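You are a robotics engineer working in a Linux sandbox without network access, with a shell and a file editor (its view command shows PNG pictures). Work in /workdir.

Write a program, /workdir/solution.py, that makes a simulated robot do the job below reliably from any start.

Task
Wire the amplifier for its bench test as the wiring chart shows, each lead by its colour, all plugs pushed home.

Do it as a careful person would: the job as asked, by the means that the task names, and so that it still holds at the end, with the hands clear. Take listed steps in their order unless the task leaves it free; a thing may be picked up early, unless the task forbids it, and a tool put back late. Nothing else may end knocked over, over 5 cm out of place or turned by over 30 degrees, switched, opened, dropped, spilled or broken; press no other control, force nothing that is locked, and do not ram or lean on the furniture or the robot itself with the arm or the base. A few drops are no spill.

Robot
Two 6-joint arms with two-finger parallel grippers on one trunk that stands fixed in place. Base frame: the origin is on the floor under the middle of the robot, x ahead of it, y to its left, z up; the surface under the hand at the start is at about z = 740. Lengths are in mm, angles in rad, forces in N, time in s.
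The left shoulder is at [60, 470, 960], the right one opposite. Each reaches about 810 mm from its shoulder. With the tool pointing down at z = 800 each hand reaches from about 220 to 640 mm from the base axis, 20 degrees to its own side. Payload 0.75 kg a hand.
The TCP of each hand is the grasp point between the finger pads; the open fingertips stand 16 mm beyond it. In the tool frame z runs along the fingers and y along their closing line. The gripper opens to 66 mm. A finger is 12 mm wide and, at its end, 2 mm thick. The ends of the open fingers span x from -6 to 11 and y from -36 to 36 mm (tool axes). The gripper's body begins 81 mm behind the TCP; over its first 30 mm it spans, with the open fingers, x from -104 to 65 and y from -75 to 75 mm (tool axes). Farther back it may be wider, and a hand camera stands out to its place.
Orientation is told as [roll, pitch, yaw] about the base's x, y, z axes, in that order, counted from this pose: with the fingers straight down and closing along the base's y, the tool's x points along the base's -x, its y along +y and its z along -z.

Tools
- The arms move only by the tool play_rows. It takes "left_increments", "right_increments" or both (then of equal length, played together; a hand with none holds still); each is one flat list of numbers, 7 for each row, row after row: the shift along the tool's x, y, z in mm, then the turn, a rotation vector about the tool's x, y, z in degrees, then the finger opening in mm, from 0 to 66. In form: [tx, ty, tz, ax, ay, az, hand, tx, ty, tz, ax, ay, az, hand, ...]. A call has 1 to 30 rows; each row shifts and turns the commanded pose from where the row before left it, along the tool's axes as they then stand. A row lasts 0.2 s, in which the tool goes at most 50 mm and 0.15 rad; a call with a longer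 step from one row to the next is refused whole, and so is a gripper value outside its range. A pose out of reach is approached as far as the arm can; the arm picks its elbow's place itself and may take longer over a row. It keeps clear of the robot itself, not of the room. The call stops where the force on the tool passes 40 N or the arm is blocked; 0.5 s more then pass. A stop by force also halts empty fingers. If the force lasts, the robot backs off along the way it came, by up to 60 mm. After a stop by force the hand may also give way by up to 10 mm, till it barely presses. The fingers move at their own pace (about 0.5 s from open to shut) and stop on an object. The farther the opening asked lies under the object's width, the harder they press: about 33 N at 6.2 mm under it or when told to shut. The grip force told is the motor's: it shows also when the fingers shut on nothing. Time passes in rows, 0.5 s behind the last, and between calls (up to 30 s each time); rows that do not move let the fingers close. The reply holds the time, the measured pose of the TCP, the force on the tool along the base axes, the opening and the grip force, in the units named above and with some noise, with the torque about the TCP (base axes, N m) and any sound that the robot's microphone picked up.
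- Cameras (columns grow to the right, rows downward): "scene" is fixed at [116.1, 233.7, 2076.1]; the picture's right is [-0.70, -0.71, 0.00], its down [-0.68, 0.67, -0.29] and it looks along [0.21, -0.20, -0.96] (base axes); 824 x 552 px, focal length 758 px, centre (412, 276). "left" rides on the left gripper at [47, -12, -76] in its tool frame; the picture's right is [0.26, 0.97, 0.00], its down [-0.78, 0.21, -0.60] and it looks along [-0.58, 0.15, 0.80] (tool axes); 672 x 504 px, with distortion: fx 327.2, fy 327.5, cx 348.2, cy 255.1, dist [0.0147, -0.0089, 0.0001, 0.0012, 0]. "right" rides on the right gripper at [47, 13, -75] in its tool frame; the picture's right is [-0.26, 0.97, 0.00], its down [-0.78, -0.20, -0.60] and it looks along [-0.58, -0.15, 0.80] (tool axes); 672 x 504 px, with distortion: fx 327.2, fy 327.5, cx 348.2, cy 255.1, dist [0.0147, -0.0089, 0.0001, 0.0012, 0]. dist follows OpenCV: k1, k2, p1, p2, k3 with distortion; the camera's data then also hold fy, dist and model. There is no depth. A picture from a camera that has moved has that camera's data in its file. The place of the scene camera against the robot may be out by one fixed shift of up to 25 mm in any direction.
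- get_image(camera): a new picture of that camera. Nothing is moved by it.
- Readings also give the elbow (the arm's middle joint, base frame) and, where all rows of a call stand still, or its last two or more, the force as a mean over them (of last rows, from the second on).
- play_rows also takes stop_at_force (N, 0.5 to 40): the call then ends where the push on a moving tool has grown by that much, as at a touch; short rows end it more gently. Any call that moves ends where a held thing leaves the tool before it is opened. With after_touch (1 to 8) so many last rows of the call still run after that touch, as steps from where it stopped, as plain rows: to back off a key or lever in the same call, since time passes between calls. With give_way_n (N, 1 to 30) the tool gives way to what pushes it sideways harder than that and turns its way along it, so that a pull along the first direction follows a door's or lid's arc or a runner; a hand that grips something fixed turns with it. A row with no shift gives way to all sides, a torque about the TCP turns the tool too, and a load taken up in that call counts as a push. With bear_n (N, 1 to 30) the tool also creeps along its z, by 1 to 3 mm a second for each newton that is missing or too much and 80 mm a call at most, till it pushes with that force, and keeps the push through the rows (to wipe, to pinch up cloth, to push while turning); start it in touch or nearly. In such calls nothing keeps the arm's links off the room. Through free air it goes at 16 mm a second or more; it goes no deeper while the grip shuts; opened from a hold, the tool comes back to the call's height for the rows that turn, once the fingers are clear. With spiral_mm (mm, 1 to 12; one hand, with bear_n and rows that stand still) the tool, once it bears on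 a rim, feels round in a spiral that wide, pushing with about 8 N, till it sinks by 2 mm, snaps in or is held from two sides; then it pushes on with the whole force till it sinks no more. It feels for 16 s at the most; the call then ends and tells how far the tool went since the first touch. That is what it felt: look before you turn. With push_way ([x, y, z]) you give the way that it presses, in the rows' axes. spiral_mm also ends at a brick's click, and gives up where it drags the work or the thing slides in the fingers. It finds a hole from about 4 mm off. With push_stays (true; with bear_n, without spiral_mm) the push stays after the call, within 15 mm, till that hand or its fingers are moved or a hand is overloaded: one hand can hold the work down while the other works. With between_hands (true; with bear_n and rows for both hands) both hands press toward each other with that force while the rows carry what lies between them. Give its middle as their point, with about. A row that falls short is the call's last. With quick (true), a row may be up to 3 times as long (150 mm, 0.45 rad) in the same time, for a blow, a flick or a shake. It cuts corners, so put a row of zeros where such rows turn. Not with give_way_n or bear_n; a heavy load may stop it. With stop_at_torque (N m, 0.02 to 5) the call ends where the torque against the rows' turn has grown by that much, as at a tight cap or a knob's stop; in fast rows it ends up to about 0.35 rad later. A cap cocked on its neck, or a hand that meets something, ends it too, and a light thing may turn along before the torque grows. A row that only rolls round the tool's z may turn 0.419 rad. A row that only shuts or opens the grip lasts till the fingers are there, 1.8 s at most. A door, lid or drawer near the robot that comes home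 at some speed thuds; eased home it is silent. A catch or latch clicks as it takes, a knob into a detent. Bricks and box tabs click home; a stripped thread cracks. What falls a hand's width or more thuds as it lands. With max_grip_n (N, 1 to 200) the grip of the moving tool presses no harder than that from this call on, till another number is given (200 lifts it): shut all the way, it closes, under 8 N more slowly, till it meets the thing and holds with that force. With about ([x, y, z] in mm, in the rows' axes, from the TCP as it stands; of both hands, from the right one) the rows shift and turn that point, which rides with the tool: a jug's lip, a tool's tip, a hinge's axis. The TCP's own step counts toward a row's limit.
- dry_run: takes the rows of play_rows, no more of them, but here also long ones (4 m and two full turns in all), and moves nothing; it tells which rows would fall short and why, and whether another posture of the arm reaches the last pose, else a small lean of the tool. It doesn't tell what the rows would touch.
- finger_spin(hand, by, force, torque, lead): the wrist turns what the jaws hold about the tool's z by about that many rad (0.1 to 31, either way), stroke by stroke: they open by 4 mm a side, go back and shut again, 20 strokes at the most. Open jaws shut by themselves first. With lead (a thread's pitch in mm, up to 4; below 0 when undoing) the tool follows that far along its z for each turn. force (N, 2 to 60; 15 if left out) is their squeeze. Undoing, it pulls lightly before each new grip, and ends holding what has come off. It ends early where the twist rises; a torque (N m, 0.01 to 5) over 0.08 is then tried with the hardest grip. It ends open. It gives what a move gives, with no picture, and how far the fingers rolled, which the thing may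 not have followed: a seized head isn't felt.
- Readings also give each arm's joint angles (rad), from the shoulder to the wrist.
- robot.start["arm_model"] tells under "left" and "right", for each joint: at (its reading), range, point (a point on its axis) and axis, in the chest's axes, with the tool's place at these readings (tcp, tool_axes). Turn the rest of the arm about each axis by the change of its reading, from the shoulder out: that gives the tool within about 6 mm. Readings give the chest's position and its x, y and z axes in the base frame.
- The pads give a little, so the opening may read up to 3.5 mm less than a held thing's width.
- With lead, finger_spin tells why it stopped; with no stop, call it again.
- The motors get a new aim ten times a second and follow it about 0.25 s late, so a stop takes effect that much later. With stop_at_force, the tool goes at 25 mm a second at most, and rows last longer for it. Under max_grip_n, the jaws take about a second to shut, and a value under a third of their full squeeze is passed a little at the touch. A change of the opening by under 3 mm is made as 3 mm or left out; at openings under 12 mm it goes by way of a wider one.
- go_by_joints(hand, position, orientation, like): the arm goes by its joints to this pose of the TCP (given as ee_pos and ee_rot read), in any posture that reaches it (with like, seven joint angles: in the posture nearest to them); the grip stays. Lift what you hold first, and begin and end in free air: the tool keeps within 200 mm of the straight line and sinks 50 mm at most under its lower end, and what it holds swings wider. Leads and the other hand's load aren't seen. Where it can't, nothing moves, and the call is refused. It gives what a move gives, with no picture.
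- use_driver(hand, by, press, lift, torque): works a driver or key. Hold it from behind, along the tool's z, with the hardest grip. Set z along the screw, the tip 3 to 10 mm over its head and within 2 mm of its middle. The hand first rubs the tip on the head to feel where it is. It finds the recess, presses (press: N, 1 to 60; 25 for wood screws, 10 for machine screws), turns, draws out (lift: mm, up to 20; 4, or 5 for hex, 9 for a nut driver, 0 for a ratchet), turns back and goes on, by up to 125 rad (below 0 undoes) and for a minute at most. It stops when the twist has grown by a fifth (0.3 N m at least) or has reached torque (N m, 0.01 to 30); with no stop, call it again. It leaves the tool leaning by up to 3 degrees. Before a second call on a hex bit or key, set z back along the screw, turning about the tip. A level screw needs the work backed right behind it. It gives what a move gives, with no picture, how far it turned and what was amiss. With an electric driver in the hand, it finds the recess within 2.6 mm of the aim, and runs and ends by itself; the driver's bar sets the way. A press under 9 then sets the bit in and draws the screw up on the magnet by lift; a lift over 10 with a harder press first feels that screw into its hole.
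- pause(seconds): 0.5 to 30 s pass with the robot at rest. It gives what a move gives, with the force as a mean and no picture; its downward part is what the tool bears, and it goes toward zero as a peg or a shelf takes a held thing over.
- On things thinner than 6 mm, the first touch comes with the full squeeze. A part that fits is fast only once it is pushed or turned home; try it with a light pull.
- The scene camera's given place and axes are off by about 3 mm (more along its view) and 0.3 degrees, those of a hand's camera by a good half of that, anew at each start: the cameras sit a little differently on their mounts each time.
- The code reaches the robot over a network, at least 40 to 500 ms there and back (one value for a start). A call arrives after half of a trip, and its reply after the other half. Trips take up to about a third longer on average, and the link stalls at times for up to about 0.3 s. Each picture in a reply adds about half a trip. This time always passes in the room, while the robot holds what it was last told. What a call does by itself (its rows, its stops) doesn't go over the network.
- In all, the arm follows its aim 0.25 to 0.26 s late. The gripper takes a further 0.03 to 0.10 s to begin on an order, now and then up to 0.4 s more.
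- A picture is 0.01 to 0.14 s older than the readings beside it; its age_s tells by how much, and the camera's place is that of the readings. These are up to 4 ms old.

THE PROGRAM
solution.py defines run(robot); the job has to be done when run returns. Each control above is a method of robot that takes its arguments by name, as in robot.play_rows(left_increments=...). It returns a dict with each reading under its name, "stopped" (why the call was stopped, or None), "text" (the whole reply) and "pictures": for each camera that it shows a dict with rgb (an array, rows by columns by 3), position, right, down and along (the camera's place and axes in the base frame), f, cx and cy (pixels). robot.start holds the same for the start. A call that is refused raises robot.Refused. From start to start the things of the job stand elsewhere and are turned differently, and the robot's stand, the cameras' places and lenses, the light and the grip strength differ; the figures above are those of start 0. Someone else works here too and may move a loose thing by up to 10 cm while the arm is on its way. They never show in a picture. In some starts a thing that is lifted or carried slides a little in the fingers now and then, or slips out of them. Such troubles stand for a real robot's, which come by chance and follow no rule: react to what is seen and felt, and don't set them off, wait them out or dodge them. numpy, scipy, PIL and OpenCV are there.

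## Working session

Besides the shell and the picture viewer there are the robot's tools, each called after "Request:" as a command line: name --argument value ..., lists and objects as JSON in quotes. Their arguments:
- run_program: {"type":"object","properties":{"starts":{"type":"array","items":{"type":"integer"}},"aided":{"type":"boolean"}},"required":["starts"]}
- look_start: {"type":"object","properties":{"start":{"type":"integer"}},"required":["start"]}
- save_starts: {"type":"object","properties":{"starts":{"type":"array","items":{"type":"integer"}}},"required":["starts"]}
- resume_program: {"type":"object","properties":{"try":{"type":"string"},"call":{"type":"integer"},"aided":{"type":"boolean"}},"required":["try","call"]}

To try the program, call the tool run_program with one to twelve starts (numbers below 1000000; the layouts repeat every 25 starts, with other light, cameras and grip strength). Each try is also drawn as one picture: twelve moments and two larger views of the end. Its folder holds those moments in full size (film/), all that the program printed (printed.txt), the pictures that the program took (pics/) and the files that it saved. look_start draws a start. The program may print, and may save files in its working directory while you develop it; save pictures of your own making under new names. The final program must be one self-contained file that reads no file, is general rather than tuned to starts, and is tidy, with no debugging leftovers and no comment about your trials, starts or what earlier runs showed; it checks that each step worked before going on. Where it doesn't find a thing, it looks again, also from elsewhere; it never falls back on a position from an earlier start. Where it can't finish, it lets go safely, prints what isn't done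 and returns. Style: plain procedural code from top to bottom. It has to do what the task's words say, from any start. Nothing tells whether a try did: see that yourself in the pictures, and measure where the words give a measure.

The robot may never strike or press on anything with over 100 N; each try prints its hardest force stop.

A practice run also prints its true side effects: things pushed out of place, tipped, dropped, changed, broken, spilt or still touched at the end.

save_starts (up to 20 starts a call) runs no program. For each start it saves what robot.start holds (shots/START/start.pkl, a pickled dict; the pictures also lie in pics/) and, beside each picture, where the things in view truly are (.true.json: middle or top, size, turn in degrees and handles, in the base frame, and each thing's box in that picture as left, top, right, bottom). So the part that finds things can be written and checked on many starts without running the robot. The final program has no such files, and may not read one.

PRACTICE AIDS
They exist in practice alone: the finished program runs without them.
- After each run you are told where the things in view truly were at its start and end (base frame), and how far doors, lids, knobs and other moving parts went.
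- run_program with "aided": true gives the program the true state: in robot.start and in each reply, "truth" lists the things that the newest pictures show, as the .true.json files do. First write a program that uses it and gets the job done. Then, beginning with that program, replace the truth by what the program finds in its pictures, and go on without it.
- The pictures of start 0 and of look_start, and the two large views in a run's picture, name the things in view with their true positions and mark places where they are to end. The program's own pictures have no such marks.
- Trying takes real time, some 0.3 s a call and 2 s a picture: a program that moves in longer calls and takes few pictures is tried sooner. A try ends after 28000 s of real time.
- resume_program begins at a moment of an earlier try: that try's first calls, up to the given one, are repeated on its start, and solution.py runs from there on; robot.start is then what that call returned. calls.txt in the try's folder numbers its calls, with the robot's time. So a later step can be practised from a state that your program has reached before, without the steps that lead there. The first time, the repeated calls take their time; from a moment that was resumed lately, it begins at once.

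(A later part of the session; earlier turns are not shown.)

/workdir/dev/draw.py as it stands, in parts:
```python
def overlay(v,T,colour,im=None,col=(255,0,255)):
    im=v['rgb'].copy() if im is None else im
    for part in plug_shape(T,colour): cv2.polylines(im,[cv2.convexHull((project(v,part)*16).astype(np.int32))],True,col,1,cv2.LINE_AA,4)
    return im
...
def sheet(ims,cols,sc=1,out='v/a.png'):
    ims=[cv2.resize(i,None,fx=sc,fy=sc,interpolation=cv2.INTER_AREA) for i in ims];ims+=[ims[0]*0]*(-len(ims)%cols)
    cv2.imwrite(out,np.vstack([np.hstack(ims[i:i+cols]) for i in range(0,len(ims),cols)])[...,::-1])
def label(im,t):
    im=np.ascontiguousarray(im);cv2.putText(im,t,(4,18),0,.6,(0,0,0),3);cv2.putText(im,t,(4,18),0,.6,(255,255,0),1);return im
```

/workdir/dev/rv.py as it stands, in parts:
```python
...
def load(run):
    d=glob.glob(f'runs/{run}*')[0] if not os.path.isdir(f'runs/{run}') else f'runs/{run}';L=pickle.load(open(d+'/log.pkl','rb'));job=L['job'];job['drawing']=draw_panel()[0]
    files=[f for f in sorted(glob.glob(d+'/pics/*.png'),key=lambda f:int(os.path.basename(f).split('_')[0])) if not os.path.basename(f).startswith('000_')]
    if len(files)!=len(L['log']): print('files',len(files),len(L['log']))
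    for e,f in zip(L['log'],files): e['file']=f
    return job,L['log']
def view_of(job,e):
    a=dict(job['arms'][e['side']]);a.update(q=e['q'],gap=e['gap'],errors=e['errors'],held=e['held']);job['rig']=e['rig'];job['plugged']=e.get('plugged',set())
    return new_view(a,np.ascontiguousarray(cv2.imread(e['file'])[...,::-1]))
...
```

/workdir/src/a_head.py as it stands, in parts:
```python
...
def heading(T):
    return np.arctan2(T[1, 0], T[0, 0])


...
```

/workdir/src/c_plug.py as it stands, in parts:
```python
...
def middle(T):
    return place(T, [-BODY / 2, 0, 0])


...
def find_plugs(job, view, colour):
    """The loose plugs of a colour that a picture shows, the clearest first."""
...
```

```bash
cd /workdir && cat dev/pins.py; python3 dev/pins.py 013 | cut -c1-260 | head -150
```

```text
import re,sys,glob
for run in sys.argv[1:]:
 for d in sorted(glob.glob(f'runs/{run}*')):
  print('#####',d);s='';snap=False;F=0
  for l in open(d+'/trace.txt'):
    if 'PIC' in l and 'close' in l: s=l.strip()+': '
    if l.startswith(('   HOME','   FAILED','!!')) and s: print(s,l.split()[0]);s='   ' if 'FAILED' in l else ''
    if l.startswith('     c'):
        snap='snap' in l;F=sum(float(x)**2 for x in re.search(r'F \[(.*?)\]',l)[1].split(','))**.5
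    m=re.match(r'\s+pin \[(.*?)\] \[(.*?)\] (\S+)',l)
    if m and s:
        p=[float(x) for x in m[1].split()];s+=f"{p[0]:.1f}({p[1]:.1f},{p[2]:.1f})"+('' if m[3]=='None' else f'F{float(m[3]):.0f}')+(f'*SNAP[{F:.0f}N]' if snap else '')+' '
##### runs/013_start12
PIC 23 close tester A: -10.4(-0.5,0.6) -7.6(-0.1,0.1) -4.0(-0.0,1.0) -1.7(-1.2,0.9) 0.9(-0.0,0.7)F2 2.6(0.0,0.3)F2 4.1(0.2,0.2)F2 4.2(0.1,0.2)F2 6.7(0.0,0.3)F6 8.0(-0.2,0.0)F6 8.5(-0.5,-0.5)F6 8.9(-0.3,-1.0)F9 9.3(-0.3,-1.3)F12 10.1(-0.3,-1.9)F16 12.2(-0.2,-1.
PIC 32 close CH1: -11.0(-0.5,-0.6) -7.6(-0.5,-0.6) -3.6(-0.6,-0.6) -1.4(0.2,0.0) 2.2(0.5,0.3)F2 4.1(0.3,-0.2)F2 5.3(0.0,-0.5)F2 6.8(0.2,-0.5)F2 7.4(0.3,-0.5)F2 8.9(-0.3,-0.6)F6 9.2(-0.4,-0.6)F6 9.7(-0.1,-0.9)F9 10.6(-0.3,-1.2)F12 14.0(0.2,-0.6)F16*SNAP[16N] 14
PIC 53 close tester B: -10.1(-1.3,-0.7) -6.1(-0.4,-1.7) -3.4(-0.1,-0.5) -1.4(0.3,-0.0) 1.8(0.4,0.4)F2 4.1(-0.0,0.1)F2 4.9(-0.1,0.3)F2 8.3(-0.4,0.1)F6 9.3(-0.5,-0.0)F6 9.8(-0.6,-0.1)F9 13.9(-0.9,0.2)F12*SNAP[18N] 14.0(-0.6,0.3)F2  HOME
PIC 61 close CH3: -10.7(-0.6,-1.0) -7.6(0.5,-1.6) -4.5(0.2,-0.7) -1.5(-0.3,-0.6) 0.9(-0.3,0.1)F2 2.5(0.5,0.2)F2 5.7(0.5,-0.0)F2 7.7(0.5,-0.3)F2 8.0(0.7,-0.7)F2 8.2(0.6,-0.8)F6 8.6(0.7,-0.9)F9 8.8(0.8,-1.0)F12 9.1(0.8,-1.1)F16 9.0(0.5,-0.9)F2  FAILED
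PIC 63 close CH3: -11.4(1.5,1.1) -7.8(0.8,-0.4) -4.7(1.1,-0.1) -1.8(0.3,-0.7) 2.0(-0.1,0.0)F2 4.1(0.2,-0.2)F2 4.4(0.3,-0.3)F2 7.1(0.1,0.1)F6 8.6(0.4,-0.2)F6 9.0(0.5,-0.6)F6 9.4(0.0,-0.8)F9 10.2(0.4,-1.2)F12 11.5(0.5,-1.4)F16 10.7(-0.2,-0.8)F2  FAILED
    !!
PIC 71 close CH3: -11.2(1.1,0.0) -6.7(0.6,-0.0) -3.4(0.6,0.5) -1.2(-0.5,0.4) 1.9(0.0,0.2)F2 3.6(0.0,-0.2)F2 4.0(-0.1,-0.2)F2 7.2(-0.0,-0.2)F6 8.2(0.2,-0.2)F6 8.6(0.2,-0.4)F9 8.8(0.1,-0.4)F12 9.6(0.1,-0.4)F16 13.5(-0.1,0.7)F19*SNAP[17N] 13.6(-0.1,0.7)F2  HOME
PIC 77 close battery OUT: -9.9(0.1,-0.2) -6.6(-0.5,0.0) -3.8(-0.6,-0.5) -1.1(-0.0,-0.5) 1.0(0.3,-0.4)F2 1.9(0.4,-0.8)F2 2.5(0.5,-1.3)F6 3.3(0.3,-2.9)F9 3.5(0.3,-2.8)F12 4.2(0.5,-2.4)F16 6.1(0.6,-1.1)F19 11.7(0.7,2.8)F19*SNAP[18N] 12.2(0.5,1.9)F2  HOME
PIC 83 close DC: -10.7(0.3,-0.2) -6.8(0.1,0.8) -4.3(0.3,0.1) -2.4(-0.5,0.7) -0.4(-0.0,0.4)F2 0.7(0.2,0.3)F2 1.7(0.3,0.2)F6 3.6(0.2,0.3)F9 4.0(0.2,0.2)F9 4.5(0.2,0.2)F12 8.1(0.2,0.3)F16*SNAP[22N] 8.3(0.1,0.3)F2  HOME
PIC 91 close trigger OUT: -10.7(1.8,-0.3) -7.6(1.6,0.2) -4.2(1.9,0.1) -2.5(1.2,-0.2) 0.6(-0.5,1.3)F2 2.4(0.0,0.0)F2 4.3(0.0,-0.2)F2 6.2(-0.0,0.1)F2 8.0(0.2,-0.0)F2 9.4(0.4,-0.1)F2 10.1(0.3,-0.3)F2 11.1(0.3,-0.5)F6 16.0(0.4,0.2)F9 16.8(0.7,0.1)F9 18.9(0.6,0.1)F
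PIC 99 close TRIG: -9.5(-0.9,-1.3) -6.8(-0.7,-0.7) -3.5(-0.1,-0.2) -1.4(0.0,-0.1) 1.4(-0.3,-0.5)F2 2.2(-0.1,-0.7)F2 5.4(-0.1,-0.2)F6 8.3(-0.1,-0.0)F6 10.1(0.1,0.3)F6 11.0(0.1,0.1)F6 15.9(0.2,0.8)F9 17.3(0.3,0.8)F9 17.8(0.5,0.7)F9 18.3(0.5,0.2)F12 20.1(0.6,0.5)
PIC 104 close tester REF: -10.4(-1.4,-0.7) -6.4(0.4,-0.9) -3.9(0.0,-0.2) -1.6(0.4,-1.1) 0.9(0.6,0.6)F2 1.3(0.6,0.1)F2 3.0(0.0,-0.5)F6 3.6(0.2,-0.4)F6 4.8(0.1,-0.3)F9 6.9(0.1,-0.5)F9 7.5(-0.1,-0.6)F9 8.0(-0.2,-0.5)F12 8.9(-0.2,-0.5)F16 9.3(-0.1,-0.5)F19 12.3(-0
PIC 109 close REF: -11.1(-1.2,0.2) -7.4(-0.8,-0.9) -5.0(-0.3,-1.5) -1.6(-0.5,-0.7) 1.2(-0.6,0.5)F2 2.7(0.2,0.2)F2 3.3(0.2,0.1)F2 4.5(0.1,-0.2)F6 6.7(-0.1,0.0)F6 7.5(0.1,0.0)F6 8.1(0.0,0.1)F9 8.8(-0.1,0.0)F12 9.4(0.1,-0.2)F16 10.3(0.2,-0.3)F19 14.3(-0.2,1.6)F22
##### runs/013_start20
PIC 20 close tester A: -10.8(-0.2,-0.8) -7.0(0.4,-0.7) -3.9(-0.7,0.3) -2.2(-0.3,0.3) 1.1(0.8,1.6)F2 2.8(0.1,0.0)F2 3.3(0.0,0.0)F2 4.8(-0.2,-0.1)F6 5.5(-0.2,-0.1)F6 8.6(-0.1,-0.2)F9 10.2(-0.6,-0.3)F9 10.5(-0.6,-0.3)F9 13.3(-0.3,-0.2)F12 15.0(-0.4,-0.4)F12*SNAP[
PIC 28 close CH1: -10.1(0.0,-0.7) -7.0(-0.6,0.1) -3.3(-0.5,-0.5) -1.3(-0.8,-0.9) 2.0(0.6,0.5)F2 4.0(-0.3,0.0)F2 4.8(-0.1,-0.1)F2 7.0(-0.3,0.1)F6 8.6(-0.3,0.1)F6 9.4(-0.5,-0.3)F6 9.9(-0.7,-0.2)F9 10.2(-0.8,-0.2)F12 14.5(-0.5,0.1)F16*SNAP[21N] 14.8(-0.3,0.0)F2  
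PIC 33 close battery OUT: -11.3(0.5,-0.6) -7.0(0.2,-0.3) -4.1(0.4,0.4) -1.8(0.2,0.3) 0.2(0.0,0.5)F2 2.0(0.1,0.3)F2 3.2(0.4,0.1)F2 4.0(0.4,0.1)F6 4.7(0.2,0.2)F9 8.9(0.2,0.1)F12*SNAP[18N] 8.9(0.1,0.0)F2  HOME
PIC 38 close DC: -10.7(-1.2,-0.4) -7.3(-1.1,0.4) -4.7(-0.5,0.1) -1.6(-0.2,-0.0) 0.8(-0.6,0.3)F2 1.5(-0.3,0.2)F2 2.7(-0.4,0.2)F6 4.1(-0.6,0.3)F6 5.5(-0.3,0.2)F6 5.9(-0.3,0.2)F6 8.4(-0.5,0.1)F9*SNAP[20N] 8.8(-0.4,0.1)F2  HOME
PIC 43 close trigger OUT: -11.4(-0.6,-0.4) -7.0(-0.8,0.3) -4.0(-0.4,-0.2) -1.5(-0.7,-0.1) 1.9(-0.7,0.3)F2 5.0(-0.4,0.1)F2 8.8(-0.4,-0.2)F2 10.3(-0.5,-0.4)F2 10.7(-0.5,-0.5)F2 11.7(-0.1,-0.3)F6 16.6(-0.6,0.1)F9 17.1(-0.5,-0.2)F9 18.4(-0.4,0.1)F12 19.4(-0.4,-0.3
PIC 49 close TRIG: -11.3(-1.0,-0.1) -7.6(-1.4,-1.2) -4.8(-0.6,-0.6) -1.3(-0.7,-0.5) 1.5(-1.2,0.2)F2 4.4(-0.4,0.0)F2 7.0(-0.3,0.1)F2 9.4(-0.2,-0.1)F2 10.7(-0.1,-0.1)F2 11.4(-0.1,-0.3)F2 15.7(-0.4,-0.1)F6 17.5(-0.5,-0.2)F6 18.0(-0.4,-0.4)F6 18.9(-0.5,-0.5)F9 19.
PIC 54 close tester B: -10.8(-0.7,-0.3) -7.2(-0.3,-0.1) -4.0(-0.1,-0.4) -1.2(-1.0,-1.4) 2.5(0.1,-0.1)F2 3.9(0.1,-0.2)F2 4.7(-0.0,-0.3)F2 7.4(0.2,0.0)F6 8.4(0.2,-0.2)F6 8.8(-0.0,-0.3)F9 10.4(-0.3,-0.2)F12 12.6(-0.1,-0.1)F12 14.6(-0.2,-0.2)F12*SNAP[26N] 14.5(-0.
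PIC 59 close CH3: -10.6(0.6,-0.9) -6.9(0.2,-0.7) -4.4(-0.0,-0.0) -1.3(0.0,-0.2) 1.8(0.4,0.7)F2 3.6(-0.2,-0.1)F2 4.2(-0.4,-0.3)F2 5.3(-0.3,-0.4)F6 8.5(-0.5,-0.3)F9 9.7(-0.6,-0.3)F9 10.5(-0.9,-0.3)F12 11.0(-0.8,-0.4)F16 14.8(-0.8,-0.3)F19*SNAP[21N] 14.9(-0.5,-0.
PIC 64 close tester REF: -11.3(0.0,-0.5) -7.6(-0.3,-0.2) -4.0(-0.6,0.3) -2.0(0.2,0.5) 1.2(0.8,0.7)F2 2.6(-0.1,-0.7)F2 4.0(-0.2,-0.6)F2 4.6(-0.2,-0.6)F2 6.2(-0.1,-0.3)F6 7.6(-0.3,-0.5)F6 8.7(-0.1,-0.5)F6 9.6(-0.3,-0.5)F9 10.3(-0.4,-0.7)F12 13.5(-0.6,-0.4)F16*SN
PIC 72 close REF: -10.9(0.1,-0.6) -5.9(-0.0,-0.0) -4.3(0.3,-1.0) -1.5(0.3,0.3) 2.0(0.0,0.3)F2 3.7(0.3,-0.1)F2 4.7(0.3,-0.0)F2 6.4(0.1,0.3)F6 8.3(0.2,0.2)F6 8.8(0.2,0.1)F6 9.0(0.0,-0.1)F9 9.9(0.1,-0.1)F12 14.4(0.1,-0.1)F16*SNAP[15N] 14.3(0.2,0.0)F2  HOME
##### runs/013_start3
PIC 20 close tester A: -10.2(-0.8,0.2) -6.7(0.0,-0.5) -4.4(-0.3,-0.5) -1.0(0.4,-1.2) 2.4(0.6,0.1)F2 4.6(-0.1,-0.6)F2 5.9(-0.1,-0.7)F2 8.2(0.0,-0.7)F2 9.2(0.1,-0.7)F2 10.7(0.1,-0.8)F6 10.9(0.0,-0.9)F6 11.4(-0.2,-1.0)F9 15.1(-0.0,-0.8)F12*SNAP[20N] 15.2(-0.1,-0.
PIC 29 close CH1: -9.9(-0.4,0.2) -6.7(-0.2,0.4) -3.8(0.0,0.7) -1.6(0.1,-0.3) 1.3(0.9,0.6)F2 3.3(0.1,-0.4)F2 4.4(0.4,-0.4)F2 7.2(0.1,-0.3)F6 9.0(0.2,-0.7)F6 9.5(0.0,-0.7)F6 9.9(0.1,-0.7)F9 12.1(-0.0,-0.6)F12 14.5(-0.1,-0.4)F12*SNAP[27N] 14.6(-0.3,-0.6)F2  HOME
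PIC 36 close tester B: -10.3(-1.0,-0.5) -7.1(0.6,0.2) -3.5(0.5,0.5) -1.4(0.1,0.1) 1.5(0.9,0.6)F2 3.5(0.1,0.1)F2 4.3(0.4,-0.1)F2 7.2(0.2,0.1)F6 8.6(0.2,0.0)F6 9.0(0.1,-0.2)F6 10.0(0.0,-0.1)F9 13.6(0.2,0.1)F12*SNAP[18N] 13.9(0.1,0.1)F2  HOME
PIC 41 close CH3: -10.9(-0.4,-1.0) -6.3(-0.8,-0.1) -3.3(-0.7,-0.3) -0.9(-0.8,-0.2) 2.6(0.4,0.3)F2 4.5(0.1,0.2)F2 7.0(0.2,0.4)F2 8.0(0.2,0.1)F2 9.4(0.3,-0.3)F6 9.7(0.3,-0.8)F6 9.4(0.4,-0.4)F2  FAILED
PIC 43 close CH3: -10.9(0.5,-0.5) -8.0(-0.0,0.4) -4.1(-0.0,0.8) -1.9(0.2,0.1) 1.2(0.0,1.0)F2 3.6(-0.1,-0.3)F2 4.7(-0.1,-0.3)F2 7.7(-0.3,-0.1)F6 9.0(-0.1,0.0)F6 9.1(-0.1,0.0)F6 10.1(-0.2,-0.3)F9 12.3(-0.1,-0.2)F12 14.6(0.0,-0.2)F12*SNAP[33N] 14.6(-0.1,-0.3)F2  
PIC 48 close trigger OUT: -10.7(-0.3,-0.7) -8.0(-0.1,-0.4) -5.1(-1.2,-0.2) -1.3(-0.4,-0.1) 1.9(-0.6,0.0)F2 5.1(-0.4,-0.5)F2 8.7(-0.4,-0.4)F2 10.0(-0.2,-0.7)F2 10.5(-0.1,-0.8)F2 11.6(0.1,-1.0)F6 14.8(0.1,-0.3)F9 17.0(0.1,-0.1)F9 17.9(0.1,-0.3)F9 18.7(0.1,-0.4)F
PIC 56 close TRIG: -10.7(-0.3,-0.7) -7.8(0.0,-0.6) -4.7(-0.7,0.5) -1.6(0.4,-0.2) 2.2(-0.8,0.3)F2 5.3(-0.6,-0.2)F2 7.4(-0.3,-0.2)F2 9.8(-0.5,-0.5)F2 11.1(-0.5,-0.5)F2 11.7(-0.5,-0.5)F2 13.7(-0.2,-0.7)F6 15.9(-0.4,-0.4)F6 17.4(-0.3,-0.6)F6 17.5(-0.3,-0.6)F6 18.0
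PIC 61 close battery OUT: -10.5(0.1,-0.1) -6.8(0.1,-0.1) -4.3(0.1,-1.0) -2.4(-0.1,-0.6) -0.2(-0.0,0.5)F2 0.6(0.1,0.3)F2 2.2(-0.1,0.4)F6 2.7(-0.2,0.3)F6 4.3(-0.1,0.2)F9 5.0(0.2,-0.3)F9 7.8(-0.2,0.2)F12*SNAP[21N] 8.0(-0.3,0.1)F2  HOME
PIC 66 close DC: -11.5(0.5,-0.5) -7.5(0.2,-0.2) -3.9(0.6,0.7) -1.4(-0.9,0.0) 0.9(-0.1,0.1)F2 2.6(0.2,0.1)F2 3.6(0.3,0.1)F2 4.6(0.4,-0.0)F6 5.2(0.1,-0.2)F9 7.9(0.1,0.1)F12*SNAP[21N] 8.2(0.2,0.1)F2  HOME
PIC 71 close tester REF: -11.3(-0.8,-0.1) -7.3(-0.2,-0.0) -4.1(0.2,0.0) -0.6(-0.0,0.0) 2.4(0.6,-0.2)F2 4.2(-0.0,-0.8)F2 4.7(-0.1,-0.8)F2 6.7(0.2,-0.5)F6 9.1(-0.0,-0.9)F6 9.7(-0.0,-0.9)F6 10.9(-0.4,-1.0)F9 14.6(-0.3,-1.0)F9*SNAP[24N] 14.8(-0.3,-0.9)F2  HOME
PIC 79 close REF: -10.5(-0.0,-0.1) -7.0(0.0,0.2) -4.6(-0.1,-0.8) -1.8(-0.2,-0.9) 1.2(-0.6,0.3)F2 2.7(0.1,-0.2)F2 4.5(0.2,-0.3)F2 6.7(0.1,-0.3)F2 6.8(-0.1,-0.3)F2 8.5(0.2,-0.1)F6 9.0(0.3,-0.1)F6 9.5(0.4,-0.4)F9 10.1(0.2,-0.5)F12 13.7(-0.3,0.0)F16*SNAP[22N] 14.0
```

```bash
cd /workdir && cat dev/tr.sh dev/rv.py dev/t2.py dev/ld.py dev/t9.py; cat build.sh
```

```text
#!/bin/bash
grep -v "^     c\|^        pin\|^        miss\|   way\|tips\|marks\|not registered" /workdir/runs/$1/trace.txt | cut -c1-190 | sed 's/array//g'
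exec(open('dev/ld.py').read())
import copy
def load(run):
    d=glob.glob(f'runs/{run}*')[0] if not os.path.isdir(f'runs/{run}') else f'runs/{run}';L=pickle.load(open(d+'/log.pkl','rb'));job=L['job'];job['drawing']=draw_panel()[0]
    files=[f for f in sorted(glob.glob(d+'/pics/*.png'),key=lambda f:int(os.path.basename(f).split('_')[0])) if not os.path.basename(f).startswith('000_')]
    if len(files)!=len(L['log']): print('files',len(files),len(L['log']))
    for e,f in zip(L['log'],files): e['file']=f
    return job,L['log']
def view_of(job,e):
    a=dict(job['arms'][e['side']]);a.update(q=e['q'],gap=e['gap'],errors=e['errors'],held=e['held']);job['rig']=e['rig'];job['plugged']=e.get('plugged',set())
    return new_view(a,np.ascontiguousarray(cv2.imread(e['file'])[...,::-1]))
if __name__=='__main__' and len(sys.argv)>2 and sys.argv[0].endswith('rv.py'):
    job,G=load(sys.argv[1]);sel=sys.argv[2];ims=[];w=int(sys.argv[3]) if len(sys.argv)>3 else 200
    idx=[int(i) for i in sel.split(',')] if sel[0].isdigit() else [i for i,e in enumerate(G) if (e['tag'] or '').startswith(tuple(sel.split(',')))]
    for i in idx[:24]:
        e=G[i];v=view_of(job,e);fit=e.get('fit') or (e['held'] and (e['held']['colour'],true_tool(v['arm'])@e['held']['pose']))
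        if fit and w: im=zoom(v,fit[1],fit[0],w,400/w,False)
        else:
            im=v['rgb'].copy()
            for c,T in ([fit] if fit else [])+e.get('fits',[]): overlay(v,T,c,im)
            im=im[::-1,::-1]
            if w: im=cv2.resize(im,(400,400))
        ims.append(label(im,f"{i} {e['side'][0]} {e['tag']}"))
    sheet(ims,min(len(ims),4 if w else 3),1 if w or len(ims)<3 else .9)
import sys,json
exec(open('src/a_head.py').read()+open('src/b_see.py').read()+open('src/c_plug.py').read()+open('dev/draw.py').read());TRACE=sys.stdout
ims=[];t0=time.time()
for n in range(25):
    st=pickle.load(open(f'shots/{n}/start.pkl','rb'));job=dict(rig=np.array([570,-110,778,0.]),plugged={})
    for s in('left','right'):
        a=new_arm(st,s);v=new_view(a,st['pictures'][s]['rgb']);im=v['rgb'].copy();job['dbg']=[]
        F=[(c,T) for c in WIRING for T in find_plugs(job,v,c)]
        for c,T,sc,ag in job['dbg']:
            if ag<=.6: overlay(v,T,c,im,(0,255,255))
        for c,T in F: overlay(v,T,c,im)
        cv2.drawContours(im,cv2.findContours(v['blind'].astype(np.uint8),cv2.RETR_LIST,cv2.CHAIN_APPROX_NONE)[0],-1,(255,128,0),1)
        print(n,s,int(v['light']),' '.join(f'{c[:3]}:{sc:.2f}/{ag:.2f}/{middle(T)[2]-746.4:.0f}' for c,T,sc,ag in job['dbg']));ims.append(label(im[::-1,::-1],f'{n} {s}'))
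print(time.time()-t0)
for k in range(3): sheet(ims[k*16:k*16+16],4,.75,f'v/a{k}.png')
import sys,json,glob
exec(''.join(open(f).read()+'\n\n' for f in sorted(glob.glob('src/*.py')))+open('dev/draw.py').read());TRACE=sys.stdout
def mkjob(n):
    st=pickle.load(open(f'shots/{n}/start.pkl','rb'));d,m=draw_panel()
    return dict(arms={s:new_arm(st,s) for s in('left','right')},rig=RIG_GUESS.copy(),drawing=d,marks=m,plugged={},sightings=dict(left=[],right=[]),room=np.full(MAP_SIZE,50.),sounds=[])
def truth(n):
    th={}
    for c in ['scene','left','right']:
        for t in json.load(open(f'shots/{n}/pics/000_{c}.true.json'))['things']: th[(t['name'],tuple(t['centre']))]=t
    return list(th.values())
exec(open('dev/rv.py').read().split("if __name__")[0])
run=sys.argv[1];job,G=load(run);job.update({'plugged':set(),'failed grips':[],'relays':[]});ims=[]
socks=[l.split(' ',3)[3] for l in open(glob.glob(f'runs/{run}*')[0]+'/trace.txt') if l.startswith('== direct')]
for i,e in enumerate(G):
    t=e['tag'] or ''
    if t.startswith('home'): job['plugged'].add(t[5:])
    if not t.startswith('hover') or 'fit' not in e: continue
    col=t[6:];sock=[s for s in WIRING[col] if s not in job['plugged']][0];plug=[]
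    for ee in (G[i-1],e):
        v=view_of(job,ee);t0=time.time();P=find_plugs(job,v,col)
        P=[T for T in P if np.linalg.norm(middle(T)-middle(e['fit'][1]))<15]
        if P: plug.append(sighting(v,P[0],col))
    T=plug[-1]['pose'];print(i,t,sock,len(plug),'z %.1f roll %.0f pitch %.0f'%(middle(T)[2],np.degrees(np.arcsin(T[2,1])),np.degrees(np.arcsin(T[2,0]))),'crossed',is_crossed(plug[-1],col,16),
      [(a,*['%.1f'%crowding(job,p,col,new_grip(col,20,a)) for p in (plug[:1],plug[1:],plug)]) for a in (12,16,20,24)])
    t0=time.time();pu=push_costs(job,sock,(16,12,20,24));t1=time.time();choose_plan(job,[plug],sock,pu);print('      %.1f %.1fs'%(t1-t0,time.time()-t1))
    a=plug[-1]['around'];vv=dict(v,blind=a==1);ims.append(label(zoom(vv,T,col,220,300/220),f'{i} {t}'))
sheet(ims,6)
#!/bin/bash
# ./build.sh [final]
cd /workdir
python3 - "$1" <<'PY'
import sys,glob
s='\n\n'.join(open(f).read().rstrip('\n')+'\n' for f in sorted(glob.glob('src/*.py')))
if sys.argv[1]=='final': s=''.join(l for l in s.splitlines(True) if not l.rstrip().endswith('# DEV'))
compile(s,'solution.py','exec');open('solution.py','w').write(s);print(s.count('\n'),'lines')
PY
```

```bash
cd /workdir && awk '/PIC 41 close CH3/,/HOME CH3/' runs/013_start3/trace.txt | grep -v "miss" | cut -c1-200 | head -70; echo; awk '/PIC 61 close CH3/,/PIC 64/' runs/013_start12/trace.txt | grep  "^     c\|pin" | cut -c1-200 | head -90
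```

```text
   PIC 41 close CH3
   held [-0.  -0.   0.   0.   0.  -0.2] agree 0.82 first 0.82
   socket 0.9743361 [ 0.  -0.3 -0.2]
     c141 l t=224 [508.8 -30.3 786.9] q [-84 117  87  -2  43 -92] lag [  1  -5 -22   4   4  -1] F [-12.3, 12.8, 2.7] gap 11.9  
        pin [-10.9  -0.4  -1. ] [-0.3 -0.1 -0.2] None
     c142 l t=225 [513.4 -30.2 787.8] q [-84 118  85  -2  44 -91] lag [  1  -6 -19   3   5  -3] F [-12.6, 13.3, 3.7] gap 11.9  
        pin [-6.3 -0.8 -0.1] [-0.3 -0.  -0.1] None
     c143 l t=226 [516.4 -30.2 787.6] q [-83 119  83  -3  45 -90] lag [  0  -7 -17   9   4 -11] F [-12.3, 12.9, 2.4] gap 11.9  
        pin [-3.3 -0.7 -0.3] [-0.2 -0.1 -0.2] None
     c144 l t=227 [518.8 -30.3 787.8] q [-83 119  82  -3  45 -89] lag [  0  -8 -16   5   4  -4] F [-13.0, 12.5, 3.8] gap 11.9  
        pin [-0.9 -0.8 -0.2] [-0.3 -0.  -0.3] None
     c145 l t=228 [522.3 -29.  787.8] q [-82 120  80  -3  47 -89] lag [  5 -11  -9   6 -10  -4] F [-15.0, 13.0, 3.2] gap 11.9  
        pin [2.6 0.4 0.3] [-0.3 -0.1 -0.2] 2.5
     c146 l t=229 [524.2 -29.5 788. ] q [-82 121  78  -4  49 -89] lag [  6  -8 -14  11  -9  -3] F [-20.5, 18.3, 4.2] gap 11.9  
        pin [4.5 0.1 0.2] [0.  0.1 0. ] 2.5
     c147 l t=230 [526.7 -29.4 788.1] q [-82 122  76  -4  50 -89] lag [  6  -8 -15   3  -5   1] F [-17.0, 14.9, 3.8] gap 11.9  
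        pin [7.  0.2 0.4] [0.1 0.3 0.3] 2.5
     c148 l t=231 [527.8 -29.5 787.9] q [-82 122  75  -4  51 -89] lag [  8  -6 -18   2  -8   4] F [-18.9, 17.5, 5.3] gap 11.9  
        pin [8.  0.2 0.1] [0.1 0.2 0.3] 2.5
     c149 l t=232 [529.2 -29.5 787.7] q [-81 123  74  -4  52 -88] lag [ 16 -10 -15  12 -18  -5] F [-20.1, 15.0, 5.7] gap 11.9  
        pin [ 9.4  0.3 -0.3] [0.3 0.3 0.4] 5.8
     c150 l t=233 [529.5 -29.8 787.3] q [-81 123  73  -4  52 -88] lag [ 18  -8 -22   8 -13   2] F [-27.6, 21.8, 8.1] gap 11.9  
        pin [ 9.7  0.3 -0.8] [0.4 0.5 0.3] 5.8
     c151 l t=234 [529.1 -29.5 787.3] q [-82 123  75  -4  50 -88] lag [  7 -50   2  -1  -2   1] F [17.5, -20.5, -6.1] gap 11.9  
        pin [ 9.4  0.4 -0.4] [0.4 0.5 0.3] 2.0
   FAILED CH3
     c152 l t=236 [507.5 -27.7 782.3] q [-84 117  87   0  45 -93] lag [ -2 -54   2  -3 -12   2] F [14.2, -14.4, -6.0] gap 11.9  
     c153 l t=238 [409.6 -30.5 834.1] q [ -99   88  126   25   35 -129] lag [ -3 -52  12   3 -16  -1] F [7.6, -12.1, -4.8] gap 11.9  
   PIC 42 held CH3
   held [ 0.3 -0.2  0.2  1.  -1.7 -0.7] agree 0.85 first 0.85
   roll -29.999999999999996 1.740987803866136
   way 0 straight 3
     c154 l t=240 [479.3 -29.3 823.8] q [-87 104  99  -1  46 -97] lag [  0  -8 -13  -2   0   5] F [-12.0, 13.2, 1.2] gap 11.9  
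     c155 l t=241 [489.2 -30.2 791. ] q [-86 112  94  -2  43 -94] lag [  3 -12  -6 -12 -14  13] F [-10.6, 10.4, 3.6] gap 11.9  
     c156 l t=242 [497.2 -28.3 787.5] q [-85 114  91  -6  44 -89] lag [ -1  -8 -15  12   2 -10] F [-11.3, 12.0, 3.3] gap 11.9  
        pin [-22.6   1.1  -0.4] [ 0.2 -0.2 -0. ] None
     c157 l t=243 [503.9 -29.  788. ] q [-84 116  87  -7  46 -88] lag [  1  -8 -16   4   2  -3] F [-12.5, 13.7, 3.0] gap 11.9  
        pin [-15.9   0.2  -0.3] [-0.1  0.2 -0. ] None
   PIC 43 close CH3
   held [-0.1  0.   0.  -0.  -0.  -0. ] agree 0.82 first 0.82
   socket 0.9824518 [ 0.  -0.1 -0. ]
     c158 l t=244 [508.9 -29.  787.6] q [-83 117  85  -8  47 -87] lag [  0  -8 -17   6   3  -5] F [-13.2, 12.6, 2.7] gap 11.9  
        pin [-10.9   0.5  -0.5] [-0.1  0.2 -0.1] None
     c159 l t=245 [511.8 -29.  788.6] q [-83 118  83  -8  48 -87] lag [  1  -4 -22   6   4  -1] F [-11.0, 12.2, 4.1] gap 11.9  
        pin [-8.  -0.   0.4] [-0.1  0.2 -0.1] None
     c160 l t=246 [515.7 -28.8 789. ] q [-82 119  82  -9  49 -85] lag [ -1  -3 -24  12   7 -10] F [-13.6, 13.0, 2.8] gap 11.9  
        pin [-4.1 -0.   0.8] [-0.1  0.2 -0.1] None
     c161 l t=247 [517.9 -28.9 788.2] q [-82 120  80  -9  49 -85] lag [  0  -3 -25  12   7 -13] F [-14.2, 13.5, 3.4] gap 11.9  
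        pin [-1.9  0.2  0.1] [-0.2  0.1 -0.2] None
     c162 l t=248 [520.9 -28.7 789. ] q [-82 120  79  -8  50 -86] lag [  6  -5 -22   7   2  -4] F [-15.0, 13.5, 2.7] gap 11.9  
        pin [1.2 0.  1. ] [-0.2  0.1 -0.2] 2.5
     c163 l t=249 [523.4 -29.5 788. ] q [-81 122  76  -8  52 -86] lag [  7  -9 -17   6  -2  -3] F [-16.4, 14.7, 3.4] gap 11.9  
        pin [ 3.6 -0.1 -0.3] [-0.1 -0.1 -0.1] 2.5
     c164 l t=250 [524.4 -29.6 788.1] q [-81 122  75  -8  52 -86] lag [  8  -5 -24   4   1   0] F [-19.3, 17.1, 3.9] gap 11.9  
        pin [ 4.7 -0.1 -0.3] [ 0.  -0.1 -0. ] 2.5
     c165 l t=251 [527.5 -29.5 788.3] q [-81 123  73  -9  53 -84] lag [ 14 -11 -16  14  -5 -10] F [-15.5, 10.8, 2.8] gap 11.9  
        pin [ 7.7 -0.3 -0.1] [0.  0.  0.1] 5.8
     c166 l t=252 [528.8 -29.4 788.4] q [-81 123  72  -9  54 -85] lag [ 17  -6 -24   7  -5   2] F [-23.9, 19.6, 5.7] gap 11.9  
        pin [ 9.  -0.1  0. ] [-0.   0.1 -0.1] 5.8
     c167 l t=253 [528.9 -29.4 788.4] q [-81 123  72  -9  54 -85] lag [ 18  -2 -33   7   2   1] F [-21.8, 17.8, 4.2] gap 11.9  
        pin [ 9.1 -0.1  0. ] [0.1 0.1 0.1] 5.8
     c168 l t=254 [529.9 -29.9 788.4] q [-81 124  70  -8  56 -86] lag [ 27 -11 -16   3 -19  15] F [-26.7, 19.5, 5.7] gap 11.9  
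        pin [10.1 -0.2 -0.3] [0.1 0.1 0.1] 9.1
     c169 l t=255 [532.1 -29.6 788.2] q [-80 125  70  -8  56 -85] lag [ 33 -11 -23  13 -21  -1] F [-23.9, 13.6, 3.4] gap 11.9  
        pin [12.3 -0.1 -0.2] [0.3 0.2 0.6] 12.399999999999999
     c170 l t=256 [534.4 -29.4 788.3] q [-80 125  68  -8  57 -85] lag [ 33 -13 -18  13 -17   0] F [-28.0, 18.0, 3.3] gap 11.9 snap 
        pin [14.6  0.  -0.2] [0.2 0.1 0.3] 12.399999999999999
     c171 l t=257 [534.4 -29.7 788.1] q [-80 125  68  -8  57 -85] lag [  7  -7 -18   0 -14   6] F [-19.7, 17.7, 7.0] gap 11.9  
        pin [14.6 -0.1 -0.3] [0.3 0.1 0.2] 2.0
   HOME CH3

     c239 r t=441 [518.  -89.6 787.4] q [ 74 103 105 -19  72  91] lag [ -3  -1 -24   6   8 -10] F [-9.9, -8.3, 2.8] gap 11.9  
        pin [-10.7  -0.6  -1. ] [-0.1  0.  -0.2] None
     c240 r t=442 [521.1 -88.4 787. ] q [ 74 104 102 -18  73  90] lag [ -5  -5 -20   4   5 -11] F [-11.8, -10.0, 2.5] gap 11.9  
        pin [-7.6  0.5 -1.6] [-0.2  0.  -0.2] None
     c241 r t=443 [524.1 -89.  787.8] q [ 73 104 101 -18  74  89] lag [ -5  -3 -24   6   8 -11] F [-11.7, -10.5, 2.1] gap 11.9  
        pin [-4.5  0.2 -0.7] [-0.2  0.1 -0.3] None
     c242 r t=444 [527.1 -89.5 787.8] q [ 73 105 100 -17  74  89] lag [ -4  -3 -22   5   7 -10] F [-12.0, -9.4, 3.1] gap 11.9  
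        pin [-1.5 -0.3 -0.6] [-0.2  0.  -0.1] None
     c243 r t=445 [529.6 -89.7 788.5] q [ 73 105  99 -17  75  87] lag [ -7  -5 -20  -2   1  -4] F [-13.8, -9.1, 2.3] gap 11.9  
        pin [ 0.9 -0.3  0.1] [-0.2  0.  -0.1] 2.5
     c244 r t=446 [531.2 -88.9 788.9] q [ 72 106  97 -16  76  87] lag [-10  -6 -17  -1  -6  -8] F [-14.3, -10.9, 2.7] gap 11.9  
        pin [2.5 0.5 0.2] [-0.2  0.2 -0. ] 2.5
     c245 r t=447 [534.4 -89.  788.6] q [ 72 107  96 -16  76  86] lag [ -7  -7 -16  -6  -8   1] F [-15.1, -11.0, 2.8] gap 11.9  
        pin [ 5.7  0.5 -0. ] [-0.3  0.3 -0.1] 2.5
     c246 r t=448 [536.5 -88.9 788.5] q [ 72 107  94 -15  77  85] lag [ -7  -7 -16 -10 -12  -3] F [-18.8, -13.1, 4.8] gap 11.9  
        pin [ 7.7  0.5 -0.3] [-0.1  0.3  0.1] 2.5
     c247 r t=449 [536.8 -88.7 788.2] q [ 71 108  94 -14  77  85] lag [-10  -3 -25 -15  -8  -3] F [-22.7, -15.8, 5.1] gap 11.9  
        pin [ 8.   0.7 -0.7] [ 0.1  0.5 -0.1] 2.5
     c248 r t=450 [537.  -88.7 788. ] q [ 71 108  94 -15  78  85] lag [-17  -4 -28 -16 -10  -1] F [-20.0, -9.9, 5.4] gap 11.9  
        pin [ 8.2  0.6 -0.8] [ 0.1  0.7 -0. ] 5.8
     c249 r t=451 [537.4 -88.4 787.8] q [ 72 108  94 -15  77  86] lag [-25  -5 -32 -17  -8 -12] F [-14.9, -1.7, 7.0] gap 11.9  
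        pin [ 8.6  0.7 -0.9] [ 0.1  0.6 -0.1] 9.1
     c250 r t=452 [537.6 -88.5 787.7] q [ 72 108  94 -15  77  85] lag [-31  -6 -34 -23 -12  -8] F [-29.6, -12.6, 6.1] gap 11.9  
        pin [ 8.8  0.8 -1. ] [ 0.3  0.4 -0.6] 12.399999999999999
     c251 r t=453 [537.9 -88.4 787.6] q [ 72 108  94 -15  77  85] lag [-38  -9 -33 -27 -18 -11] F [-32.3, -13.7, 3.3] gap 11.9  
        pin [ 9.1  0.8 -1.1] [ 0.2  0.4 -0.2] 15.7
     c252 r t=454 [537.6 -88.9 787.7] q [ 72 108  95 -15  76  85] lag [ -9 -40  -6  -6   3  -9] F [10.8, 13.1, -2.7] gap 11.9  
        pin [ 9.   0.5 -0.9] [ 0.1  0.4 -0.2] 2.0
     c253 r t=456 [517.7 -90.4 779.7] q [ 74 104 104 -18  72  90] lag [  2 -54  -2  -1   1  -6] F [12.4, 10.7, -5.1] gap 11.9  
     c254 r t=458 [419.6 -89.  832.8] q [ 89  74 142 -28  66 113] lag [  5 -47   1  -5   7   2] F [8.5, 9.4, -4.0] gap 11.9  
     c255 r t=459 [487.2 -90.2 823.2] q [ 77  90 116 -17  76  91] lag [ -2  -4 -25   5  11  -3] F [-10.4, -9.6, 0.9] gap 11.9  
     c256 r t=460 [499.3 -90.  794.4] q [ 76  97 112 -16  71  90] lag [  1   0 -24  -2   0   4] F [-11.2, -10.3, 3.9] gap 11.9  
     c257 r t=462 [506.2 -89.9 788.8] q [ 75 100 109 -15  71  88] lag [ -1   1 -33   0  19   0] F [-11.0, -9.2, 2.3] gap 11.9  
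        pin [-22.9  -0.4  -0.8] [ 0.2 -0.   0.2] None
     c258 r t=462 [512.7 -89.5 790.6] q [ 74 101 106 -14  73  87] lag [ -2   6 -37   0  17  -1] F [-10.8, -10.0, 1.9] gap 11.9  
        pin [-16.4   0.4   0.9] [ 0.3 -0.   0.2] None
     c259 r t=464 [517.8 -88.  789.9] q [ 73 103 103 -14  75  86] lag [ -3   5 -33  -3  14   3] F [-11.7, -10.4, 1.5] gap 11.9  
        pin [-11.4   1.5   1.1] [ 0.3 -0.1  0.2] None
     c260 r t=465 [521.4 -88.3 788.4] q [ 73 104 100 -14  76  86] lag [ -4   0 -26   2   5  -4] F [-10.8, -8.0, 2.0] gap 11.9  
        pin [-7.8  0.8 -0.4] [0.3 0.  0.3] None
     c261 r t=466 [524.6 -88.1 788.7] q [ 73 105  98 -13  77  85] lag [ -4   2 -29  -2  11   0] F [-11.5, -10.1, 1.5] gap 11.9  
        pin [-4.7  1.1 -0.1] [-0.1  0.2  0.1] None
     c262 r t=467 [527.5 -88.9 788. ] q [ 72 106  97 -13  77  84] lag [ -2   1 -31  -4  14   3] F [-13.0, -10.0, 1.9] gap 11.9  
        pin [-1.8  0.3 -0.7] [0.  0.2 0.1] None
     c263 r t=468 [531.2 -89.3 788.6] q [ 72 106  96 -13  78  84] lag [ -6  -3 -24  -3   8  -1] F [-12.5, -10.2, 1.3] gap 11.9  
        pin [ 2.  -0.1  0. ] [0.1 0.2 0.1] 2.5
     c264 r t=469 [533.3 -88.9 788.5] q [ 72 107  94 -13  79  84] lag [ -9  -2 -27  -2   5  -5] F [-17.6, -12.5, 4.4] gap 11.9  
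        pin [ 4.1  0.2 -0.2] [ 0.1 -0.  -0. ] 2.5
     c265 r t=470 [533.7 -88.8 788.6] q [ 71 108  93 -13  80  84] lag [ -9   2 -34  -6   7  -2] F [-18.5, -12.7, 3.9] gap 11.9  
        pin [ 4.4  0.3 -0.3] [-0.1  0.  -0.2] 2.5
     c266 r t=471 [536.4 -89.1 788.9] q [ 71 108  92 -12  81  82] lag [-13  -5 -23 -13  -4   5] F [-17.9, -9.5, 1.4] gap 11.9  
        pin [7.1 0.1 0.1] [-0.1  0.2 -0.2] 5.8
     c267 r t=472 [538.  -88.7 788.7] q [ 71 109  90 -12  82  82] lag [-15  -4 -26 -11 -15  -2] F [-23.6, -14.6, 4.2] gap 11.9  
        pin [ 8.6  0.4 -0.2] [-0.2  0.4 -0.1] 5.8
     c268 r t=473 [538.4 -88.5 788.5] q [ 71 109  90 -12  82  82] lag [-16  -3 -28 -12 -16  -1] F [-26.3, -15.9, 5.1] gap 11.9  
        pin [ 9.   0.5 -0.6] [-0.2  0.5 -0.2] 5.8
     c269 r t=474 [538.8 -89.  788.2] q [ 71 109  90 -12  82  82] lag [-22  -2 -36 -17 -13   0] F [-27.3, -13.6, 5.3] gap 11.9  
        pin [ 9.4  0.  -0.8] [-0.3  0.7 -0.2] 9.1
     c270 r t=475 [539.6 -88.5 787.8] q [ 71 110  89 -12  82  82] lag [-30  -6 -34 -23 -16  -5] F [-23.1, -7.8, 5.9] gap 11.9  
        pin [10.2  0.4 -1.2] [-0.2  0.7 -0.2] 12.399999999999999
     c271 r t=476 [540.9 -88.5 787.6] q [ 71 110  88 -12  83  82] lag [-36 -10 -32 -28 -22   1] F [-34.4, -15.9, 4.5] gap 11.9  
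        pin [11.5  0.5 -1.4] [-0.3  0.5 -0.3] 15.7
     c272 r t=477 [540.  -89.4 787.9] q [ 71 109  90 -12  81  81] lag [ -7 -45 -13 -10   5   4] F [15.6, 18.0, -7.2] gap 11.9  
        pin [10.7 -0.2 -0.8] [-0.4  0.5 -0.1] 2.0
     c273 r t=478 [517.9 -90.2 786.7] q [ 73 104 102 -15  76  86] lag [  2 -46  -9  -3  -3   2] F [13.0, 10.9, -4.2] gap 11.9  
     c274 r t=480 [419.  -88.9 836.8] q [ 88  74 140 -24  69 109] lag [  2 -41  -3  -1   0  -1] F [8.8, 8.6, -4.8] gap 11.9  
     c275 r t=485 [329.4 -94.8 816.3] q [102  94 109 -17 141 275] lag [ -2   3 -23   2   7  -1] F [-7.7, -10.6, 1.0] gap 11.9  
     c276 r t=486 [ 325.8 -108.1  780. ] q [102  98 116 -17 131 275] lag [-3 -2 -3 -3 -1  0] F [1.9, 3.6, 3.7] gap 11.9  
     c277 r t=487 [ 328.5 -110.7  768.7] q [101  99 117 -17 128 275] lag [ 1 -7  9 -4 -6  5] F [1.1, 3.1, 3.7] gap 11.9  
     c278 r t=488 [ 326.3 -114.5  762.4] q [101  99 120 -18 126 275] lag [ 4 -4  1 -1 -1  4] F [2.8, 2.9, 4.9] gap 11.9  
     c279 r t=490 [ 326.6 -114.   761.9] q [101  99 120 -18 125 275] lag [ 4 -5  1  1  2  5] F [3.0, 5.0, 0.5] gap 21.9  
     c280 r t=491 [327.1 -94.  815.8] q [103  94 109 -17 141 274] lag [  0 -43 -14   2   1  -2] F [-0.5, -2.4, -5.7] gap 21.9  
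     c281 r t=495 [ 246.4 -241.8  983.1] q [ 97  -3 189 -14 122 103] lag [ -8 -23  -4   0   1  -9] F [5.1, 8.7, 1.4] gap 65.9  
```

```bash
cd /workdir && cat dev/draw.py && cat > dev/t10.py <<'EOF'
exec(open('dev/rv.py').read().split("if __name__")[0])
run=sys.argv[1];job,G=load(run);ims=[]
for i in map(int,sys.argv[2].split(',')):
    e=G[i];v=view_of(job,e);col=sys.argv[3];job['dbg']=[];P=find_plugs(job,v,col)
    print(i,e['tag'],[(np.round(middle(T)),round(np.degrees(heading(T))),round(s,2),round(a,2)) for c,T,s,a in job['dbg']],len(P))
    im=v['rgb'].copy()
    for c,T,s,a in job['dbg']: overlay(v,T,c,im,(0,255,255))
    for T in P: overlay(v,T,col,im)
    ims.append(label(im[::-1,::-1],str(i)))
sheet(ims,min(len(ims),3),1 if len(ims)<3 else .9)
EOF
python3 dev/t10.py 013_start12 33,36,39,40,42,44 blue
```

```text
def overlay(v,T,colour,im=None,col=(255,0,255)):
    im=v['rgb'].copy() if im is None else im
    for part in plug_shape(T,colour): cv2.polylines(im,[cv2.convexHull((project(v,part)*16).astype(np.int32))],True,col,1,cv2.LINE_AA,4)
    return im
def zoom(v,T,colour,w=200,sc=2.4,blind=True):
    U=[project(v,x) for x in plug_shape(T,colour)];c=(np.vstack(U).min(0)+np.vstack(U).max(0))/2;o=c-w/2;M=np.array([[sc,0,-o[0]*sc],[0,sc,-o[1]*sc]]);S=(int(w*sc),int(w*sc))
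    im=cv2.warpAffine(v['rgb'],M,S,flags=cv2.INTER_CUBIC)
    if blind: cv2.drawContours(im,cv2.findContours(cv2.warpAffine(v['blind'].astype(np.uint8),M,S),cv2.RETR_LIST,cv2.CHAIN_APPROX_NONE)[0],-1,(0,255,255),1)
    for u in U: cv2.polylines(im,[cv2.convexHull(((u-o)*sc*16).astype(np.int32))],True,(255,0,255),1,cv2.LINE_AA,4)
    return np.ascontiguousarray(im[::-1,::-1])
def sheet(ims,cols,sc=1,out='v/a.png'):
    ims=[cv2.resize(i,None,fx=sc,fy=sc,interpolation=cv2.INTER_AREA) for i in ims];ims+=[ims[0]*0]*(-len(ims)%cols)
    cv2.imwrite(out,np.vstack([np.hstack(ims[i:i+cols]) for i in range(0,len(ims),cols)])[...,::-1])
def label(im,t):
    im=np.ascontiguousarray(im);cv2.putText(im,t,(4,18),0,.6,(0,0,0),3);cv2.putText(im,t,(4,18),0,.6,(255,255,0),1);return im
33 scan [(array([ 428., -138.,  744.]), -127, np.float32(0.67), np.float64(0.96)), (array([ 406., -102.,  745.]), 60, np.float32(0.61), 0.0)] 1
36 scan [(array([415., -72., 744.]), -123, np.float32(0.84), np.float64(1.0))] 1
39 scan [(array([418.,  76., 745.]), 60, np.float32(0.64), 0.0), (array([418.,  75., 746.]), 60, np.float32(0.65), np.float64(0.41)), (array([407.,  61., 744.]), 65, np.float32(0.61), np.float64(0.36)), (array([434.,  91., 745.]), 45, np.float32(0.57), 0.0)] 0
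40 scan [(array([420.,  77., 745.]), 59, np.float32(0.66), np.float64(0.4)), (array([420.,  77., 745.]), 59, np.float32(0.65), np.float64(0.4)), (array([420.,  77., 745.]), 59, np.float32(0.65), np.float64(0.4))] 0
42 hover blue [] 0
44 scan [(array([420.,  76., 744.]), 59, np.float32(0.65), np.float64(0.39)), (array([408.,  63., 744.]), 63, np.float32(0.63), np.float64(0.32)), (array([420.,  76., 744.]), 59, np.float32(0.65), np.float64(0.39)), (array([420.,  76., 744.]), 59, np.float32(0.64), np.float64(0.39))] 0
```

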